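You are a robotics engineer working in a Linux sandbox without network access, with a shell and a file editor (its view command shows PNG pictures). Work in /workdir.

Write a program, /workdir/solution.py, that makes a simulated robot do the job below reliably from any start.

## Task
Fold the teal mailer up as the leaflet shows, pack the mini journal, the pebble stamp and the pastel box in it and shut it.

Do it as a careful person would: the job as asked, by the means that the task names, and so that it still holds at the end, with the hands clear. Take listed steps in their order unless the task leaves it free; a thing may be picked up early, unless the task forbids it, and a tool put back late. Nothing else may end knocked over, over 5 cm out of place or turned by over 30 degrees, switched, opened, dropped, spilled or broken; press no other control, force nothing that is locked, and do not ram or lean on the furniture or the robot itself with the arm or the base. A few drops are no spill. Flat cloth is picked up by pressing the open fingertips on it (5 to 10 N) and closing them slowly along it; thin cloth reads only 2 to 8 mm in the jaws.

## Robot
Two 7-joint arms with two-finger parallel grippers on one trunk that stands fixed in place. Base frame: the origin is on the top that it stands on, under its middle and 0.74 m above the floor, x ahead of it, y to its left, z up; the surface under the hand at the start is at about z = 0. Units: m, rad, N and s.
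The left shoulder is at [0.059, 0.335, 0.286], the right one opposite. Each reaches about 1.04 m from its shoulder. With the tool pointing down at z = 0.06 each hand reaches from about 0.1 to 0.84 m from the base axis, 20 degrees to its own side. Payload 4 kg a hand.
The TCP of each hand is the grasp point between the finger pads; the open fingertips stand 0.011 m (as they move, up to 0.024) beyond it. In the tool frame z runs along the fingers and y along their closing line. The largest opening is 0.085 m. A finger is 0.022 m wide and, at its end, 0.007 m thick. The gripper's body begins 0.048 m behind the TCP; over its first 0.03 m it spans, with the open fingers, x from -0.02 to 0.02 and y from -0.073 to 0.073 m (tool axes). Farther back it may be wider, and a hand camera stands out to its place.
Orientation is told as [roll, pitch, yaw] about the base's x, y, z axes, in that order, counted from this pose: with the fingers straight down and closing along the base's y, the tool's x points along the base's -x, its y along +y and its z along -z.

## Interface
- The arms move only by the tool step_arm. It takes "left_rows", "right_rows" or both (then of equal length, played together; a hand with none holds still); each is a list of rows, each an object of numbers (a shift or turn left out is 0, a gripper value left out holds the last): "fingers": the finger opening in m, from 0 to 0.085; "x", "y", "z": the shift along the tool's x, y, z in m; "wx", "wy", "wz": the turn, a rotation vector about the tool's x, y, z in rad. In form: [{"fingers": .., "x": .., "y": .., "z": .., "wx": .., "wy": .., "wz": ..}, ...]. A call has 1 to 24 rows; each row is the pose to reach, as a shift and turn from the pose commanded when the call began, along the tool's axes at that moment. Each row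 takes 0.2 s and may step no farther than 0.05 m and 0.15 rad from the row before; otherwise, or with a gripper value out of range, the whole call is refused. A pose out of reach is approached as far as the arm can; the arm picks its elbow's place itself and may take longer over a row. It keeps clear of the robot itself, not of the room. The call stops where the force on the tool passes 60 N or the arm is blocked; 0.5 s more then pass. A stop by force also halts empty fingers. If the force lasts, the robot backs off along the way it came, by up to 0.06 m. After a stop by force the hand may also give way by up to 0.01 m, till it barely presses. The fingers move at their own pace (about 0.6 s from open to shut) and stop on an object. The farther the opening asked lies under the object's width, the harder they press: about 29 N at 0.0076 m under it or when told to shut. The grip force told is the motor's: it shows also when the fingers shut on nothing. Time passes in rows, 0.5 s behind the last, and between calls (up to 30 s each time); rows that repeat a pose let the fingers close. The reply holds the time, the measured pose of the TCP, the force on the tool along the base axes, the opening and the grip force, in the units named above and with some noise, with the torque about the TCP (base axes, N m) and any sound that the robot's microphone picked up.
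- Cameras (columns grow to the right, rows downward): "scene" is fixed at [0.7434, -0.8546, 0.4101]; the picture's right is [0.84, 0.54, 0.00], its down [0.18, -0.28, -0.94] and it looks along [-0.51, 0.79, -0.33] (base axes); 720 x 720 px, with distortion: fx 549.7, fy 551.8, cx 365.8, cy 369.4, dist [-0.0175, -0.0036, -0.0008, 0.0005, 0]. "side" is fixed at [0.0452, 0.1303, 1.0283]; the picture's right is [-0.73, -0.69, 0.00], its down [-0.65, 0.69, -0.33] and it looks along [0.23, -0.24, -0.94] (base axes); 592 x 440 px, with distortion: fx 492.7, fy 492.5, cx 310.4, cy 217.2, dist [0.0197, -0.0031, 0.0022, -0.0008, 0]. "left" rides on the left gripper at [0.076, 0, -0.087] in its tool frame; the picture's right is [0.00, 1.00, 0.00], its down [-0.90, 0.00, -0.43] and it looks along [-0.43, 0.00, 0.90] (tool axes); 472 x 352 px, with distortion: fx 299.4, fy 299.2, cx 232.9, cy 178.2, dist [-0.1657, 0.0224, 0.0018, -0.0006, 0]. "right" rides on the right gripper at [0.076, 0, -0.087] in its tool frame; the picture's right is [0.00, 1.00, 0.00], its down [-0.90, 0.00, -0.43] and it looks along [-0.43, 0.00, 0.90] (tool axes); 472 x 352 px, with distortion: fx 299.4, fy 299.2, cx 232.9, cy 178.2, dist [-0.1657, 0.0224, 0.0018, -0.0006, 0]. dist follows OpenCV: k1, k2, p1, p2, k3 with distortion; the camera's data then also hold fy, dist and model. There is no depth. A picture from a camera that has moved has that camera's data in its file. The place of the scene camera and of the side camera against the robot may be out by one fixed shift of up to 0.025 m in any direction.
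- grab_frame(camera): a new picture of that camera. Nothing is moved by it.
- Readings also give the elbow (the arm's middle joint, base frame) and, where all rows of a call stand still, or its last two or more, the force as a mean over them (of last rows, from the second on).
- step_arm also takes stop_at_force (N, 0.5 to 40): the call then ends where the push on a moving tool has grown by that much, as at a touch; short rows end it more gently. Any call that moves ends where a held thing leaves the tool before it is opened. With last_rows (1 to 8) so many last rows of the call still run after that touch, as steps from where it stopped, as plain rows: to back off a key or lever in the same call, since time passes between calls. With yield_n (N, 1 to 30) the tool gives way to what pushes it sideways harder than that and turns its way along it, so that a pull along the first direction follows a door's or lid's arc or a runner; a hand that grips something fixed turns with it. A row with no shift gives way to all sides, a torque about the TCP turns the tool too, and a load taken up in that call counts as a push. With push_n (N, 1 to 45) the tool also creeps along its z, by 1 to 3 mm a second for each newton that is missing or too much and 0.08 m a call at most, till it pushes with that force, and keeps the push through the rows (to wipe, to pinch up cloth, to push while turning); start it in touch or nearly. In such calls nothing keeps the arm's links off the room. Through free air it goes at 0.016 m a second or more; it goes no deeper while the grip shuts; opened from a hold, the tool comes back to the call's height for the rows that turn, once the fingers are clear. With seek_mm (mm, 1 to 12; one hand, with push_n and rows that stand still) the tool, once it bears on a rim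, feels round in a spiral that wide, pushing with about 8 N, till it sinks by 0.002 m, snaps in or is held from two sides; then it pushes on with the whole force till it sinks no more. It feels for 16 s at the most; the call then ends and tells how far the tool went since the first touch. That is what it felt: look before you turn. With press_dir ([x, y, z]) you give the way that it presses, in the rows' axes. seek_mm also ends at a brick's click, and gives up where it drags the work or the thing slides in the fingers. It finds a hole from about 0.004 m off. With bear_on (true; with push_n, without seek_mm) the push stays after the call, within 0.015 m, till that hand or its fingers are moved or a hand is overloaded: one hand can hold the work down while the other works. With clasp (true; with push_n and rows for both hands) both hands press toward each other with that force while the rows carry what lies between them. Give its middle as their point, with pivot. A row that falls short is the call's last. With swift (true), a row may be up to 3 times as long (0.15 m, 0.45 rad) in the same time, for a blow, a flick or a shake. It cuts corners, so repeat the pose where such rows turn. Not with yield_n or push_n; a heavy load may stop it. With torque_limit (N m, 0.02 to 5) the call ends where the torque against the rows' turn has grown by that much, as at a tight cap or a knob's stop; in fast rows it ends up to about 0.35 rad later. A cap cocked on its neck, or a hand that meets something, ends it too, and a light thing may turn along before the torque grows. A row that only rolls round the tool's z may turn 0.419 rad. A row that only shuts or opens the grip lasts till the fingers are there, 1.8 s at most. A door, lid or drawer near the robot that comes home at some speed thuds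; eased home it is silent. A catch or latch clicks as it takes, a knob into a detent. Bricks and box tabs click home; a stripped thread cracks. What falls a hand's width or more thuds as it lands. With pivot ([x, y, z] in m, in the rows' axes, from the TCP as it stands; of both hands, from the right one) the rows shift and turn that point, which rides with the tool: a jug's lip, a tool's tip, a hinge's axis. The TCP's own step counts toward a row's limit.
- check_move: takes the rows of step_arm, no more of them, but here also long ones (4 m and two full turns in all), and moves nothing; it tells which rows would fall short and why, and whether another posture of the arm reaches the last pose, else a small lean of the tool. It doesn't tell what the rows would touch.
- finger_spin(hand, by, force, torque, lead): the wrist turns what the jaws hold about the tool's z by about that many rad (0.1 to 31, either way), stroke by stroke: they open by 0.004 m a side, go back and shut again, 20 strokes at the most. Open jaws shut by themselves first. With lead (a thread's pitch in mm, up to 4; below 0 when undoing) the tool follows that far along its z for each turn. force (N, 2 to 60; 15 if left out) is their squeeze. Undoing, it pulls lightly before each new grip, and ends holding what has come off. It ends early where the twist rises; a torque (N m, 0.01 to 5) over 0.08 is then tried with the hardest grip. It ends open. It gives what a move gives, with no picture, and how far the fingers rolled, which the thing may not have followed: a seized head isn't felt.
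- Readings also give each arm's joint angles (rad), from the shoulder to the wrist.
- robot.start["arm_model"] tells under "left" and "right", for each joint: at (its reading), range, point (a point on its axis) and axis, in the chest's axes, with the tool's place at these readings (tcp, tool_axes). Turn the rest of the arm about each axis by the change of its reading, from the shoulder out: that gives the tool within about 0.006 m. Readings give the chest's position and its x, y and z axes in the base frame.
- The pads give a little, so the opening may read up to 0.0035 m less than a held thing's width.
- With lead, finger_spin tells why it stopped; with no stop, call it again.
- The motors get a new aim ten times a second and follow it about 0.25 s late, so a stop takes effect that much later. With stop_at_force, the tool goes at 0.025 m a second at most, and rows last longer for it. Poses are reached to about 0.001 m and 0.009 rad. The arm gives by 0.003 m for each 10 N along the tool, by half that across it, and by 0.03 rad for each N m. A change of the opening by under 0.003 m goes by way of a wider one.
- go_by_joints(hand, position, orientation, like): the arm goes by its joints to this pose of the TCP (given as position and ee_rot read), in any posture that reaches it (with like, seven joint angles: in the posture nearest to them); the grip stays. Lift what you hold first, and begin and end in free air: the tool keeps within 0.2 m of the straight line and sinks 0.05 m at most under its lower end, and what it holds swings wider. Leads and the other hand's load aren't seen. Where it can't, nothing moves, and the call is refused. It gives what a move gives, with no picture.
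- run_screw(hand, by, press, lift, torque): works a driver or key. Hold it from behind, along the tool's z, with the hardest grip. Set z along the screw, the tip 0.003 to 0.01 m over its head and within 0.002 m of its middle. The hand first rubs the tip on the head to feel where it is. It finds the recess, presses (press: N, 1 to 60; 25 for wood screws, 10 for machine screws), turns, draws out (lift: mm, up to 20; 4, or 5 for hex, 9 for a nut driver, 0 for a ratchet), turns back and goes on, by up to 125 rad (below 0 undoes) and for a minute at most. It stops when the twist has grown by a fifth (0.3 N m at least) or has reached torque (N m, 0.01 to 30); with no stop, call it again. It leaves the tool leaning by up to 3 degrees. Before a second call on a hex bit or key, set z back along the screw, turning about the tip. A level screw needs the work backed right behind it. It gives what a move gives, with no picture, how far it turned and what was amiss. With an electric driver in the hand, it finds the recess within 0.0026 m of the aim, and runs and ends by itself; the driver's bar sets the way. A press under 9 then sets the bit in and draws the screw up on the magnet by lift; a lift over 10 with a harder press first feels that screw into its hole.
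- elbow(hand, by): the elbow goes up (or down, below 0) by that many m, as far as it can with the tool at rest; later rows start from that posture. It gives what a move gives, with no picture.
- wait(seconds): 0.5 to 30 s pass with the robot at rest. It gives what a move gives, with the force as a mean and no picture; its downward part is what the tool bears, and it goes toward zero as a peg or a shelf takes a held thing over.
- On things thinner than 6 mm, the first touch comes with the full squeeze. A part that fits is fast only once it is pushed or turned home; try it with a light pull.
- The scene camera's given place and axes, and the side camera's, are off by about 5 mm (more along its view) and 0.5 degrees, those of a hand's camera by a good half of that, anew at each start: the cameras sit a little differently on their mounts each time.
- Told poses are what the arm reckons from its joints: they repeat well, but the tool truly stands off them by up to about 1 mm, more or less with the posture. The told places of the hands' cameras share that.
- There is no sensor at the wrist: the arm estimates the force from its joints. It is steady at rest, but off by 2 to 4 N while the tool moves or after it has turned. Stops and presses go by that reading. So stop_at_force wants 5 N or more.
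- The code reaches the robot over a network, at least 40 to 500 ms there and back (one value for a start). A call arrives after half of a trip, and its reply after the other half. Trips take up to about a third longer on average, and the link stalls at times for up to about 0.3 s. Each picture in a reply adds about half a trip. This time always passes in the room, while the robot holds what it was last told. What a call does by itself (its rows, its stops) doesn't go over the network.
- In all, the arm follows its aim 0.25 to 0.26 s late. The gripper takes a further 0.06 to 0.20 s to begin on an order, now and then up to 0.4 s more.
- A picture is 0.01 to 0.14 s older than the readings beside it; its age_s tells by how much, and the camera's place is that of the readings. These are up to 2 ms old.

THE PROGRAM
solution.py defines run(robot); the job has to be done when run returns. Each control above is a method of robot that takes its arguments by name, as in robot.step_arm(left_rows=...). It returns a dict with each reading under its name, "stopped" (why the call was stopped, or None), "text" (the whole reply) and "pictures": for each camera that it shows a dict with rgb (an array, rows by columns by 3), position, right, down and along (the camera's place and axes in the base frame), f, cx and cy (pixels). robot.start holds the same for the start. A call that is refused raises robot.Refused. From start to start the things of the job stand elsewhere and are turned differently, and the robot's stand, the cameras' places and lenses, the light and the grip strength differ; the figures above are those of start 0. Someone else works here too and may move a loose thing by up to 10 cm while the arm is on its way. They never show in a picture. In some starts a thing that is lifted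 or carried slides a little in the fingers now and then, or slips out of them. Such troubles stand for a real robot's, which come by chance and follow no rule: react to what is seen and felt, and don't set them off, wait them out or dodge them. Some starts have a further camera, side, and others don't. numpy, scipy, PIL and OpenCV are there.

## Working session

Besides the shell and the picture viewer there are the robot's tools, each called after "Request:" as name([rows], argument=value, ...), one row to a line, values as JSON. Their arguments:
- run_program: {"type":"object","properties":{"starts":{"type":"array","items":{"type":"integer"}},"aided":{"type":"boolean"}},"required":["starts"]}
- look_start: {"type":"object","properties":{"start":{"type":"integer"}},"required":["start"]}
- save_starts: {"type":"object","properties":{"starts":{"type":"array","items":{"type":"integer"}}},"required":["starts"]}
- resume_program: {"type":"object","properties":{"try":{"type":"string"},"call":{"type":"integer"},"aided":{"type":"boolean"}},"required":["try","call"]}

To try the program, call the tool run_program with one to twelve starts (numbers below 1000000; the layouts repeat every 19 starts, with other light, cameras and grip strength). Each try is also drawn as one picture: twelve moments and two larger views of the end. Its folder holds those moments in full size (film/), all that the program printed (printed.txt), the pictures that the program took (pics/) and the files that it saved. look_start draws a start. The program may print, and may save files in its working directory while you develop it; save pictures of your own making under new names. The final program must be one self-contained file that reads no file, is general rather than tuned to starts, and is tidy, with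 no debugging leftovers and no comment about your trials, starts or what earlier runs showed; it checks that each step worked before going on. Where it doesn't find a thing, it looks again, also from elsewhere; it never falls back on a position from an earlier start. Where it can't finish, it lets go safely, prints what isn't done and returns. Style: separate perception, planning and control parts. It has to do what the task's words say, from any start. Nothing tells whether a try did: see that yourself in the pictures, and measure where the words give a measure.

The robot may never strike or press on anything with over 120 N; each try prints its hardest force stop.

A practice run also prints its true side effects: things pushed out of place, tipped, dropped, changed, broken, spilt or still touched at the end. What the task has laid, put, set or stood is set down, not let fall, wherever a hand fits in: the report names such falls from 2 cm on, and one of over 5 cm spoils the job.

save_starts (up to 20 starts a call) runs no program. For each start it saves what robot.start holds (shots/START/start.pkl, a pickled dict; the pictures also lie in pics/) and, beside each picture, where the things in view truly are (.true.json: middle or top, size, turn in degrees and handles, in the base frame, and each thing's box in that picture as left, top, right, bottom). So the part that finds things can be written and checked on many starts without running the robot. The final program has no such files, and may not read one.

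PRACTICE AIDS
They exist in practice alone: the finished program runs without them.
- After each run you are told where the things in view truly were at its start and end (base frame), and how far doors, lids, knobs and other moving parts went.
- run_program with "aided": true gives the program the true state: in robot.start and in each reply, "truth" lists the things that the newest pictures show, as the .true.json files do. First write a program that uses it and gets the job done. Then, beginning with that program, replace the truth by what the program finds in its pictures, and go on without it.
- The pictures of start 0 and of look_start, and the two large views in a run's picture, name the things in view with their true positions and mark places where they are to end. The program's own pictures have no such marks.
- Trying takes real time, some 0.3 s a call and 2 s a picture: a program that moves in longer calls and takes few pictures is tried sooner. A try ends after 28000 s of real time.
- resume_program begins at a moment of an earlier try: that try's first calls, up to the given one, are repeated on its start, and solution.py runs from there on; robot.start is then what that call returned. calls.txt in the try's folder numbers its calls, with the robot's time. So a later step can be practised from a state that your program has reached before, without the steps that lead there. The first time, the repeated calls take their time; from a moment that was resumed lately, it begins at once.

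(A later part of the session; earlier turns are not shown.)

```bash
cd /workdir && cat src/a_head.py src/b_models.py src/c_1views.py
```

```text
"""Fold the teal mailer, pack the three things in it and shut it.

One hand holds the card down while the other makes a fold. Creases are bent past
their final angle and held there, because the card springs back. When the arms
cannot make a fold where the mailer lies, the mailer is slid to a better place.

Mailer frame: origin under the middle of its floor, X towards the front wall,
Z up. The card and the strokes on it are given in mm and degrees, all else in m
and rad.
"""
import contextlib
import itertools
import re
from dataclasses import dataclass, field, replace

import cv2
import numpy as np
from scipy import ndimage, sparse
from scipy.sparse.csgraph import dijkstra
from scipy.spatial import cKDTree
from scipy.spatial.transform import Rotation

HANDS = ("left", "right")
MM = 0.001
X, Y, Z = np.eye(3)


class Setback(Exception):
    """A step did not work; it may be tried again."""


class GiveUp(Exception):
    """The job cannot be finished."""


# ======================================================================
# Geometry
# ======================================================================

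def other(hand):
    return HANDS[hand == "left"]


def norm(v):
    return np.sqrt(dot(v, v))


def dot(a, b):
    return np.einsum("...i,...i->...", a, b)


def unit(v):
    return v / np.maximum(norm(v), 1e-9)[..., None]


def wrap(angle):
    return (angle + np.pi) % (2 * np.pi) - np.pi


def polar(radius, degrees):
    return radius * np.array([np.cos(np.radians(degrees)), np.sin(np.radians(degrees))])


def rotation(vector):
    return Rotation.from_rotvec(vector).as_matrix()


def turn_between(a, b):
    """Rotation vector, in the axes of a, that turns a into b."""
    return Rotation.from_matrix(a.T @ b).as_rotvec()


def angle_about(a, b, axis):
    return np.arctan2(dot(np.cross(a, b), axis), dot(a, b))


def upright(camera_side):
    """Tool axes with the fingers straight down and the camera on the given side."""
    return np.column_stack([camera_side, np.cross(-Z, camera_side), -Z])


def lean(toward, degrees):
    """Rotation that tips the top of an upright tool toward a level direction."""
    return rotation(np.cross(Z, toward) * np.radians(degrees))


def heading(degrees):
    return np.append(polar(1.0, degrees), 0.0)


def frame_of(place):
    """Origin and axes of places (x, y, yaw) on the table."""
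    place = np.asarray(place, float)
    return place * [1, 1, 0], rotation(place * [0, 0, 1])


def to_world(place, points):
    origin, axes = frame_of(place)
    return points @ np.swapaxes(axes, -1, -2) + origin[..., None, :]


def along_outline(polygon, spacing):
    """Points at about the given spacing round a polygon, and the direction of their edges."""
    points, directions = [], []
    for a, b in zip(polygon, np.roll(polygon, -1, axis=0)):
        count = max(1, round(norm(b - a) / spacing))
        points += [a + (b - a) * (i + 0.5) / count for i in range(count)]
        directions += [unit(b - a)] * count
    return np.array(points), np.array(directions)


# ======================================================================
# Models of the mailer and of the robot
# ======================================================================

CARD = 3.0
HALF_DEPTH = 56.5
WALL = 63.0
EAR_CREASE = 95.0
SIDE_CREASE = 98.2
WALL_TOP = 6.9
INNER_WALL = 60.4
LID = 110.0
WING_CREASE = 87.2
TUCK = 56.0
SIDES = {1: "right", -1: "left"}


@dataclass
class Panel:
    """A piece of the flat blank; its crease runs through `crease`, across `outward`."""
    parent: str
    crease: np.ndarray
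    outward: np.ndarray
    outline: list


def blank_panels():
    def rectangle(x0, x1, y0, y1):
        return [(x0, y0), (x1, y0), (x1, y1), (x0, y1)]

    rim = HALF_DEPTH + WALL
    fold = rim + LID
    top = SIDE_CREASE + WALL
    inner = top + WALL_TOP
    ear = [(4, 0), (4, 49), (8, 53), (46.2, 53), (60.5, 27.5), (62, 0)]
    wing = [(2, 0), (7, 15), (15, 27), (25, 36), (50, 53), (83, 53), (102, 0)]
    tuck = [(0, 81), (34, 81), (45, 78), (53, 70), (TUCK, 59)]
    tuck += [(u, -v) for u, v in reversed(tuck)]
    panels = {
        "floor": Panel(None, None, None, rectangle(-HALF_DEPTH, HALF_DEPTH, -SIDE_CREASE, SIDE_CREASE)),
        "front wall": Panel("floor", X * HALF_DEPTH, X, rectangle(HALF_DEPTH, rim, -EAR_CREASE, EAR_CREASE)),
        "back wall": Panel("floor", -X * HALF_DEPTH, -X, rectangle(-HALF_DEPTH, -rim, -EAR_CREASE, EAR_CREASE)),
        "lid": Panel("back wall", -X * rim, -X, rectangle(-rim, -fold, -WING_CREASE, WING_CREASE)),
        "tuck flap": Panel("lid", -X * fold, -X, [(-fold - u, v) for u, v in tuck]),
    }
    for s, side in SIDES.items():
        for e, end in ((1, "front"), (-1, "back")):
            outline = [(e * (HALF_DEPTH + u), s * (EAR_CREASE + v)) for u, v in ear]
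            panels[f"{side} {end} ear"] = Panel(f"{end} wall", s * Y * EAR_CREASE, s * Y, outline)
        edge = s * (inner + INNER_WALL)
        panels[f"{side} outer wall"] = Panel(
            "floor", s * Y * SIDE_CREASE, s * Y, rectangle(-57.7, 57.7, s * SIDE_CREASE, s * top))
        panels[f"{side} wall top"] = Panel(
            f"{side} outer wall", s * Y * top, s * Y, rectangle(-53.5, 53.5, s * top, s * inner))
        panels[f"{side} inner wall"] = Panel(
            f"{side} wall top", s * Y * inner, s * Y,
            [(-53.5, s * inner), (53.5, s * inner), (50.5, edge), (-50.5, edge)])
        panels[f"{side} lid wing"] = Panel(
            "lid", s * Y * WING_CREASE, s * Y, [(-rim - u, s * (WING_CREASE + v)) for u, v in wing])
    return panels


PANELS = blank_panels()
CREASES = [name for name in PANELS if name != "floor"]


def panel_frames(folds):
    """For each panel, the rotation and shift (m) from the flat blank to the folded mailer."""
    frames = {"floor": (np.eye(3), np.zeros(3))}
    for name in CREASES:
        panel = PANELS[name]
        axes, shift = frames[panel.parent]
        pivot = (panel.crease + Z * CARD / 2) * MM
        bend = cv2.Rodrigues(np.cross(panel.outward, Z) * np.radians(folds.get(name, 0.0)))[0]
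        frames[name] = (axes @ bend, shift + axes @ (pivot - bend @ pivot))
    return frames


def panel_corners(name):
    """Corners (m) of a panel's middle layer in the flat blank, anticlockwise from above."""
    corners = np.array([(x, y, CARD / 2) for x, y in PANELS[name].outline]) * MM
    return corners if np.cross(corners[1] - corners[0], corners[2] - corners[1])[2] > 0 else corners[::-1]


def card_points(folds):
    """Points (m, mailer frame) spread over all panels."""
    cloud = []
    for name, (axes, shift) in panel_frames(folds).items():
        rim, _ = along_outline(panel_corners(name), 0.02)
        cloud.append(np.vstack([rim, (rim[::2] + rim.mean(0)) / 2]) @ axes.T + shift)
    return np.vstack(cloud)


FINGER_HALF_WIDTH = 11.0
FINGER_THICKNESS = 7.0
WIDE_OPEN = 85.0
TOOL_AT_REST = np.diag([-1.0, 1.0, -1.0])
HAND_BALLS = np.array([
    (0, 0, 0.008, 0.016), (0, 0, -0.02, 0.024), (0, 0.043, -0.058, 0.024), (0, -0.043, -0.058, 0.024),
    (0.078, 0, -0.1, 0.026), (0.055, 0.025, -0.16, 0.025), (0.055, -0.025, -0.16, 0.025),
    (-0.005, 0, -0.105, 0.047), (0, 0, -0.17, 0.044), (0, 0, -0.24, 0.048)])
FINGER_BALLS = [(0.003, 0.012, 0.019), (0.008, -0.01, 0.021), (0.015, -0.035, 0.025)]
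ARM_RADII = np.r_[HAND_BALLS[:, 3], [0.055, 0.048, 0.048, 0.065], [0.055] * 3]
STAND = [((0, 0, 0), (0, 0, 0.05), 0.048), ((-0.07, 0, 0.085), (0.04, 0, 0.085), 0.04),
         ((0, 0, 0.08), (-0.2, 0, 0.9), 0.03)]
BASE_RADIUS = 0.05


def fingertip_lead(opening):
    """How far (mm) the fingertips stand beyond the TCP at an opening (mm)."""
    return np.sqrt(57.5 ** 2 - (opening / 2 - 5.7) ** 2) - 33.0


class Arm:
    """Kinematics of one arm."""

    def __init__(self, model, chest):
        self.reference = np.array(model["at"])
        self.low, self.high = np.array(model["range"]).T
        self.points = np.array(model["point"]) + chest
        self.axes = unit(np.array(model["axis"]))
        self.tcp = np.array(model["tcp"]) + chest
        self.tool = Rotation.from_matrix(np.array(model["tool_axes"]).T).as_matrix()
        tcp, _, points, axes = self.forward(np.zeros(7))
        self.signs = np.sign(axes[:, 1] + axes[:, 2])
        self.shoulder = np.append(points[0, :2], points[1, 2])
        self.upper, self.fore, self.hand = np.diff(np.append(points[[1, 3, 5], 2], tcp[2]))

    def forward(self, joints):
        """TCP, tool axes, and a point on and the direction of each joint's axis, for arrays of postures."""
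        shift = np.zeros(joints.shape[:-1] + (3,))
        axes, points, directions = rotation(shift), [], []
        for point, axis, angle in zip(self.points, self.axes, (joints - self.reference).T):
            turn = rotation(np.multiply.outer(angle, axis))
            points.append(axes @ point + shift)
            directions.append(axes @ axis)
            axes = axes @ turn
            shift = points[-1] - axes @ point
        return axes @ self.tcp + shift, axes @ self.tool, np.array(points), np.array(directions)

    def track(self, joints, tcp, tool):
        """The joint angles nearest to the given ones that reach a pose; None if there are none."""
        joints = np.array(joints, float)
        for _ in range(15):
            at, axes, points, directions = self.forward(joints)
            error = np.r_[tcp - at, axes @ turn_between(axes, tool)]
            if norm(error) < 2e-4:
                return joints if np.all((joints > self.low) & (joints < self.high)) else None
            jacobian = np.vstack([np.cross(directions, at - points).T, directions.T])
            change = jacobian.T @ np.linalg.solve(jacobian @ jacobian.T + 1e-5 * np.eye(6), error)
            joints += change * min(1.0, 0.3 / np.abs(change).max())
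        return None

    def postures(self, tcp, tool, swivel):
        """Closed-form postures for arrays of poses, the elbow swung out of the vertical by `swivel`.

        Gives the joint angles, the balls that wrap the arm and the room (m) left to the arm's limits.
        """
        wrist = tcp - self.hand * tool[..., 2]
        span = norm(wrist - self.shoulder)
        ahead = (wrist - self.shoulder) / span[..., None]
        up = unit(Z - ahead * ahead[..., 2:])
        bulge = np.cos(swivel)[..., None] * up + np.sin(swivel)[..., None] * np.cross(ahead, up)
        length = np.clip(span, 0.2, self.upper + self.fore - 1e-3)[..., None]
        foot = (self.upper ** 2 - self.fore ** 2 + length ** 2) / (2 * length)
        elbow = self.shoulder + foot * ahead + np.sqrt(self.upper ** 2 - foot ** 2) * bulge
        upper, fore = (elbow - self.shoulder) / self.upper, unit(wrist - elbow)
        elbow_axis = np.cross(bulge, ahead)
        shoulder_axis = unit(np.cross(Z, upper))
        wrist_axis = unit(np.cross(fore, tool[..., 2]))
        joints = self.signs * np.stack([
            angle_about(Y, shoulder_axis, Z), angle_about(Z, upper, shoulder_axis),
            angle_about(shoulder_axis, elbow_axis, upper), angle_about(upper, fore, elbow_axis),
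            angle_about(elbow_axis, wrist_axis, fore), angle_about(fore, tool[..., 2], wrist_axis),
            angle_about(wrist_axis, -tool[..., 1], tool[..., 2])], axis=-1)
        slack = np.minimum(self.high - joints, joints - self.low)
        slack[..., 3] = np.abs(joints[..., 5]) - 0.1
        room = np.minimum(0.15 * (slack.min(-1) - 0.08), np.minimum(span - 0.25, 0.728 - span))
        return joints, self.wrap_in_balls(tcp, tool, wrist, elbow), room

    def balls(self, joints):
        tcp, tool, points, _ = self.forward(joints)
        return self.wrap_in_balls(tcp, tool, points[5], points[3])

    def outward_shape(self, joints, opening):
        """Balls (x, y, z, radius) that cover all that a camera sees of the arm and the stand."""
        tcp, tool = self.forward(joints)[:2]
        shape = [np.c_[self.balls(joints), ARM_RADII + 0.008][2:]]
        for side, (out, z, radius) in itertools.product((1, -1), FINGER_BALLS):
            shape.append(np.append(tcp + tool @ [0, side * (opening / 2 + out), z], radius))
        for start, end, radius in STAND + [(self.shoulder * [1, 1, 0], self.shoulder, BASE_RADIUS + 0.01)]:
            shape += [np.append(at, radius + 0.012) for at in np.linspace(start, end, 16)]
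        return np.vstack(shape)

    def wrap_in_balls(self, tcp, tool, wrist, elbow):
        balls = np.empty(elbow.shape[:-1] + (len(ARM_RADII), 3), np.float32)
        balls[..., :len(HAND_BALLS), :] = tcp[..., None, :] + HAND_BALLS[:, :3] @ np.swapaxes(tool, -1, -2)
        links = [wrist + (elbow - wrist) * t for t in (0, 0.3, 0.62, 1)]
        links += [elbow + (self.shoulder - elbow) * t for t in (0.25, 0.5, 0.75)]
        for i, point in enumerate(links, len(HAND_BALLS)):
            balls[..., i, :] = point
        return balls


def gap_between_arms(one, another):
    """Least gap between each of the ball sets (..., a, balls, 3) and each of (..., b, balls, 3)."""
    count = len(ARM_RADII)
    p = one.reshape(one.shape[:-3] + (-1, 3))
    q = another.reshape(another.shape[:-3] + (-1, 3))
    squares = dot(p, p)[..., None] + dot(q, q)[..., None, :] - 2 * p @ np.swapaxes(q, -1, -2)
    distances = np.sqrt(np.abs(squares)).reshape(one.shape[:-2] + (count, -1, count))
    near_tool = 0.012 * (np.arange(count) < len(HAND_BALLS) - 1)
    radii = (ARM_RADII - near_tool).astype(np.float32)
    return ((distances - radii[:, None, None]).min(-3) - radii).min(-1)


# ======================================================================
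# Perception: pictures
# ======================================================================

HAND_CAMERA = np.array([0.076, 0.0, -0.087])
HAND_CAMERA_PITCH = 25.5


def sample(image, pixels):
    """Values of an image at an array of places; zero outside of it."""
    flat = np.float32(pixels).reshape(len(pixels), -1, 2)
    return cv2.remap(image, flat, None, cv2.INTER_LINEAR).reshape(pixels.shape[:-1] + image.shape[2:])


class View:
    """A picture, its camera, and what its pixels show.

    `mount` is the shift and turn by which the camera truly sits off its told place; all views
    of one camera share it. `card` is 1 on the mailer, -1 beside it and 0 where that cannot be told.
    """

    def __init__(self, camera, picture, mount, robot_shape):
        self.camera, self.mount = camera, mount
        self.position = np.array(picture["position"], float)
        self.axes = np.array([picture["right"], picture["down"], picture["along"]], float)
        self.focal = np.array([picture["f"], picture.get("fy", picture["f"])])
        self.centre = np.array([picture["cx"], picture["cy"]])
        self.distortion = np.array(picture.get("dist", np.zeros(5)), float)
        self.rgb = np.float32(picture["rgb"])
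        red, green, blue = cv2.split(cv2.GaussianBlur(self.rgb, (0, 0), 0.8) + 6)
        redness, yellowness = np.log(red / green), np.log(green / blue)
        self.tealness = green - red
        teal = (redness < -0.22) & (np.abs(yellowness) < 0.3)
        self.wood = (yellowness > 0.27) & (redness > -0.02) & (green > 60)
        hidden = self.covered_by(robot_shape) & ~self.wood & ~teal
        self.open = np.float32(~hidden)
        self.card = np.float32(teal) - (~teal & ~hidden & ((green > 55) | (redness > 0.2)))

    def in_camera(self, points):
        told = (points - self.position) @ self.axes.T
        return told + self.mount[:3] + np.cross(self.mount[3:], told)

    def project(self, points):
        local = self.in_camera(points)
        x, y = np.moveaxis(local[..., :2] / np.maximum(local[..., 2:], 0.01), -1, 0)
        k1, k2, p1, p2, k3 = self.distortion
        square = np.minimum(x * x + y * y, 1.6)
        gain = 1 + square * (k1 + square * (k2 + square * k3)) + np.clip(2 * (p1 * y + p2 * x), -0.02, 0.02)
        return np.stack([x * gain + p2 * square, y * gain + p1 * square], axis=-1) * self.focal + self.centre

    def scale(self, points):
        """Pixels per metre at points."""
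        return self.focal[0] / np.maximum(self.in_camera(points)[..., 2], 0.05)

    def colours_at(self, points, unseen):
        """The colours that points show; `unseen` where the robot hides them or they are out of the picture."""
        pixels = self.project(points)
        return np.where(sample(self.open, pixels)[..., None] > 0.99, sample(self.rgb, pixels), np.float32(unseen))

    def covered_by(self, balls):
        height, width = self.rgb.shape[:2]
        grid = np.dstack(np.meshgrid(np.arange(1.5, width, 4), np.arange(1.5, height, 4)))
        ideal = cv2.undistortPoints(((grid - self.centre) / self.focal).reshape(-1, 1, 2), np.eye(3), self.distortion)
        rays = unit(np.c_[ideal[:, 0], np.ones(len(ideal))])
        centres = self.in_camera(balls[:, :3])
        apart = norm(centres) > balls[:, 3] + 0.02
        covered = rays @ centres[apart].T > np.sqrt(dot(centres, centres)[apart] - balls[apart, 3] ** 2)
        return cv2.resize(np.uint8(covered.any(1)).reshape(grid.shape[:2]), (width, height)) > 0

    def silhouette(self, polygons):
        mask = np.zeros(self.card.shape, np.float32)
        for pixels in polygons:
            cv2.fillPoly(mask, [np.int32(pixels * 16)], 1, shift=4)
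        return mask

    def card_edge(self, pixels, outward, reach):
        """How far (px) outward of each pixel the nearest edge of the card shows; NaN if none within reach."""
        steps = np.arange(-60.0, 61.0)
        lines = pixels[:, None] + steps[:, None] * outward[:, None]
        card, tealness = sample(self.card, lines), sample(self.tealness, lines)
        inside = card > 0.5
        ends = inside & np.roll(inside, 2, 1) & ~np.roll(inside, -1, 1) & (np.roll(card, -4, 1) < -0.5)
        distance = np.where(ends & (np.abs(steps) < np.minimum(reach, 55)[:, None]), np.abs(steps), np.inf)
        nearest = distance.argmin(1)
        across = np.take_along_axis(tealness, np.clip(nearest[:, None] + np.arange(-3, 5), 0, len(steps) - 1), 1)
        high, low = across[:, :3].max(1, keepdims=True), across[:, -2:].min(1, keepdims=True) / 2
        share = np.clip((across - low) / np.maximum(high - low, 1) * 2 - 0.5, 0, 1)
        share[:, :2] = 1
        return np.where(np.isfinite(distance.min(1)), steps[nearest] - 3.5 + share.sum(1), np.nan)
```

```bash
cd /workdir && cat src/c_2mailer.py src/c_3things.py
```

```text
# ======================================================================
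# Perception: where the mailer lies and how far it is folded
# ======================================================================

RIMS = {name: along_outline(panel_corners(name), 0.007) for name in PANELS}
RIM_SPLITS = np.cumsum([len(points) for points, _ in RIMS.values()])[:-1]
STOWAGE = np.array(list(itertools.product((-50, 45), (-82, 82), (3, 24)))) * MM
PLACE_DOUBT = np.array([0.02, 0.02, 0.1])
HAND_MOUNT_DOUBT = np.repeat([0.004, 0.006], 3)
FIXED_MOUNT_DOUBT = np.repeat([0.015, 0.009], 3)


def card_rims(place, folds):
    """Points round all panels, with the directions of their edges and the panels' normals."""
    origin, turn = frame_of(place)
    rims = []
    for name, (axes, shift) in panel_frames(folds).items():
        points, directions = RIMS[name]
        rims.append([points @ axes.T + shift, directions @ axes.T, np.tile(axes[:, 2], (len(points), 1))])
    points, directions, normals = np.concatenate(rims, axis=1) @ turn.T
    return points + origin, directions, normals


def outline_misfit(view, rims, reach):
    """Compares the model's outline with a view.

    Gives the rim points whose edge shows, how far (m) it shows off them, and in which direction.
    """
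    points, directions, normals = rims
    facing = np.sign(dot(view.position - points, normals))[:, None]
    faces = points + facing * normals * CARD / 2 * MM
    pixels, scale = view.project(faces), view.scale(faces)
    outward = facing * unit(view.project(faces + MM * directions) - pixels)[:, ::-1] * [-1, 1]
    covered = view.silhouette(np.split(pixels, RIM_SPLITS))
    probes = np.stack([np.full_like(scale, 2.0), 2.5 + 0.004 * scale], axis=1)
    outer = (sample(1 - covered, pixels[:, None] + probes[..., None] * outward[:, None]) > 0.5).all(1)
    offsets = view.card_edge(pixels, outward, reach * scale + 2)
    seen = np.flatnonzero(outer & np.isfinite(offsets))
    slope = dot(view.project(faces[seen, None] + MM * np.eye(3)) - pixels[seen, None], outward[seen, None]) / MM
    return seen, offsets[seen] / norm(slope), unit(slope)


def best_of_search(score, centre, spread, count, rounds=5):
    """The values near a centre with the highest score, by ever narrower random sampling."""
    chance = np.random.default_rng(0)
    tried = np.vstack([centre, centre + chance.uniform(-1, 1, (count, len(centre))) * spread])
    spread = 2.0 * np.array(spread) / count ** (1 / len(centre))
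    for _ in range(rounds):
        best = tried[np.argsort(-score(tried), kind="stable")[:30]]
        tried = np.vstack([best, np.repeat(best, 30, axis=0) + chance.normal(0, spread, (900, len(centre)))])
        spread = spread * 0.6
    return tried[score(tried).argmax()]


@dataclass
class Mailer:
    """A belief about the mailer. `doubt` (m) is how far its corners may be off."""
    place: np.ndarray
    folds: dict
    doubt: float = 1.0

    def points(self):
        return to_world(self.place, card_points(self.folds))

    def middle(self):
        return self.points().mean(0)

    def relative(self, place):
        """A place as counted in the mailer frame."""
        return (place - self.place) @ frame_of(self.place)[1]

    def coverage(self, views):
        """Areas (m^2, summed over the views) within its outline that show card and that show something else."""
        points, areas = card_rims(self.place, self.folds)[0], np.zeros(2)
        for view in views:
            within = view.card * view.silhouette(np.split(view.project(points), RIM_SPLITS))
            cv2.fillConvexPoly(within, cv2.convexHull(np.int32(view.project(to_world(self.place, STOWAGE)))), 0)
            areas += np.array([(within > 0).sum(), (within < 0).sum()]) / np.median(view.scale(points)) ** 2
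        return areas

    def agreement(self, views):
        return self.coverage(views) @ [1, -1]

    def shows_in(self, views):
        card, something_else = self.coverage(views)
        return self.doubt < 0.0015 and something_else < 0.12 * card

    def searched(self, views, spread):
        """The same shape at the place nearby where most of it falls on teal."""
        cloud = card_points(self.folds)[::3]

        def score(places):
            points = to_world(places, cloud)
            return sum(sample(view.card, view.project(points)).sum(1) for view in views)

        return replace(self, place=best_of_search(score, self.place, spread, 12000))

    def with_best_angle(self, views, crease):
        """The same mailer with one crease at the angle that the views agree with best."""
        angles = self.folds.get(crease, 0) + np.arange(-100, 50, 10)
        rivals = [replace(self, folds=self.folds | {crease: angle}) for angle in angles]
        rivals = [rival for rival in rivals if card_points(rival.folds)[:, 2].min() > -0.006]
        return max(rivals + [self], key=lambda rival: rival.agreement(views)
                   - 4e-6 * abs(rival.folds.get(crease, 0) - self.folds.get(crease, 0)))

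    def fitted(self, views, expected, mounts=None):
        """The place and folds, near the expected folds, whose outline fits the views best.

        The camera mounts that are given are adjusted along with them.
        """
        mounts = mounts or {}
        count = 3 + len(CREASES)
        values = np.concatenate([self.place, [self.folds.get(name, 0) for name in CREASES], *mounts.values()])
        prior = np.r_[self.place, [expected.get(name, 0) for name in CREASES], np.zeros(6 * len(mounts))]
        doubts = np.concatenate([PLACE_DOUBT, [crease_doubt(name, expected) for name in CREASES]]
                                + [HAND_MOUNT_DOUBT if name in HANDS else FIXED_MOUNT_DOUBT for name in mounts])

        def rims_at(values):
            return card_rims(values[:3], dict(zip(CREASES, values[3:])))

        for reach in (0.03, 0.025, 0.02, 0.015, 0.012, 0.009, 0.007, 0.005, 0.004, 0.004):
            rims = rims_at(values)
            motion = np.array([rims_at(values[:count] + step)[0] - rims[0] for step in 1e-4 * np.eye(count)]) / 1e-4
            normal, pull = np.diag(doubts ** -2.0), (prior - values) / doubts ** 2
            for view in views:
                seen, offsets, directions = outline_misfit(view, rims, reach)
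                slopes = np.zeros((len(seen), len(values)))
                slopes[:, :count] = dot(motion[:, seen], directions).T
                if view.camera in mounts:
                    first, local = count + 6 * list(mounts).index(view.camera), directions @ view.axes.T
                    slopes[:, first:first + 6] = np.c_[local, np.cross(view.in_camera(rims[0][seen]), local)]
                noise = 0.002 ** 2 + view.scale(rims[0][seen]) ** -2.0
                weights = 1 / (noise * (1 + (2 * offsets / reach) ** 2) ** 2)
                normal += slopes.T * weights @ slopes
                pull += slopes.T * weights @ offsets
            values = values + np.linalg.solve(normal, pull)
            for mount, found in zip(mounts.values(), values[count:].reshape(-1, 6)):
                mount[:] = found
        doubt = np.sqrt(np.diag(np.linalg.inv(normal))[:3] @ [1, 1, 0.12 ** 2])
        return Mailer(values[:3], dict(zip(CREASES, values[3:])), doubt)


def crease_doubt(name, expected):
    """By how many degrees a crease may stand off its expected angle. Locked side walls stiffen the tray."""
    locked = [side for side in SIDES.values() if expected.get(f"{side} inner wall") == 90]
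    if name not in expected:
        return 3.0 if PANELS[name].parent in expected else 0.3
    if "wall" in name and (name.split()[0] in locked or len(locked) == 2):
        return 1.5
    return 10.0


# ======================================================================
# Perception: the things to pack and the board under them
# ======================================================================

PINE, WALNUT, TEAL = (215, 170, 115), (95, 68, 58), (55, 115, 115)
COLOUR_AXES = np.float32([[0.3, 0.3, 0.3], [0.7, -0.7, 0], [0.4, 0.4, -0.8]])


@dataclass(frozen=True)
class Thing:
    """A block (mm) and the print on its top: a ground colour and patches (x, y, width, length, colour)."""
    name: str
    width: float
    length: float
    height: float
    colour: tuple
    patches: tuple = ()

    def corners(self):
        return np.array([(-1, -1, 0), (1, -1, 0), (1, 1, 0), (-1, 1, 0)]) * [self.width, self.length, 0] * MM / 2

    def drawing(self, cell, ground):
        """Its top as it looks on a ground, in cells of the given size (mm)."""
        x, y = (np.arange(-(count := round(0.62 * size / cell)), count + 1) * cell for size in (self.width, self.length))
        image = np.float32(ground)
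        for at_x, at_y, width, length, colour in ((0, 0, self.width, self.length, self.colour), *self.patches):
            cover = np.outer(np.clip((length / 2 - np.abs(y - at_y)) / cell + 0.5, 0, 1),
                             np.clip((width / 2 - np.abs(x - at_x)) / cell + 0.5, 0, 1))
            image = image + cover[..., None] * (colour - image)
        return np.float32(image)


BOARD = Thing("board", 100, 300, 6, WALNUT, ((0, 0, 40, 280, (160, 135, 110)),))
CONTENTS = (
    Thing("mini journal", 55, 78, 18, (130, 175, 220),
          ((0, 0, 38, 78, (125, 120, 122)), (0, 0, 24, 78, (248, 205, 178)), (0, 0, 10, 78, (250, 172, 194)))),
    Thing("pastel box", 40, 66, 18, (250, 235, 95),
          ((-11.5, -15, 9, 28, (245, 140, 150)), (-1, -15, 10, 28, (125, 195, 185)), (13, -15, 4, 28, (220, 100, 45)),
           (0, 14, 28, 12, (205, 185, 70)))),
    Thing("pebble stamp", 36, 56, 19, (235, 220, 185),
          ((0, 0, 28, 49, (175, 172, 172)), (-11, 20, 7, 7, (70, 85, 135)), (11, 13, 5, 21, (90, 100, 140)),
           (11, -15, 4, 9, (90, 100, 140)))),
)


def likeness(image, drawing):
    """Correlation of a drawing with each part of an image. A chequered channel keeps plain parts from matching."""
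    def features(rgb, chequer):
        plain = cv2.GaussianBlur(rgb @ COLOUR_AXES.T, (0, 0), 0.8)
        return np.dstack([plain, np.float32(np.indices(rgb.shape[:2]).sum(0) % 2 * chequer)])

    return cv2.matchTemplate(features(image, 30), features(drawing, 0), cv2.TM_CCOEFF_NORMED)


def best_match(thing, views, centre, radius, yaws, cell, top):
    """The place at which the views show the thing's top best, and the likeness there in the clearest view."""
    drawings = [thing.drawing(cell, ground) for ground in (PINE, WALNUT, TEAL) if ground != thing.colour]
    rim = np.array(drawings[0].shape[:2]) // 2
    count = int(radius / MM / cell)
    rows, columns = (np.arange(-count - extra, count + extra + 1) * cell * MM for extra in rim)
    cells = np.stack(np.broadcast_arrays(columns, rows[:, None], top), axis=-1)
    found = []
    for yaw in yaws:
        points = to_world([*centre[:2], yaw], cells)
        images = [view.colours_at(points, PINE) for view in views]
        for drawing in drawings:
            scores = np.array([likeness(image, drawing) for image in images]).clip(0)
            total = (scores ** 4).sum(0)
            row, column = np.unravel_index(total.argmax(), total.shape)
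            place = np.append(points[row + rim[0], column + rim[1], :2], yaw)
            found.append((total.max(), place, scores[:, row, column].max()))
    return max(found, key=lambda match: match[0])[1:]


def find_thing(thing, views, centre, radius, level_at):
    """The place of a thing within a radius of a centre; None if it doesn't show there.

    `level_at` gives the height of what lies under a place.
    """
    coarse = (radius, np.arange(0, 360, 15), thing.width / 12)
    fine = (thing.width / 5 * MM, np.arange(-9, 10, 1.5), thing.width / 36)
    place = np.append(centre[:2], 0.0)
    for reach, turns, cell in (coarse, fine):
        top = level_at(place) + thing.height * MM
        place, score = best_match(thing, views, place, reach, place[2] + np.radians(turns), cell, top)
    find_thing.score = score
    return place if score > (0.3 if thing is BOARD else 0.65) else None


def find_board(views, centre, radius):
    """The place of the board that the things lie on; None if it doesn't show."""
    for thing in CONTENTS:
        place = find_thing(thing, views, centre, radius, lambda _: BOARD.height * MM)
        if place is not None:
            return find_thing(BOARD, views, place, 0.25, lambda _: 0.0)
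    return None
```

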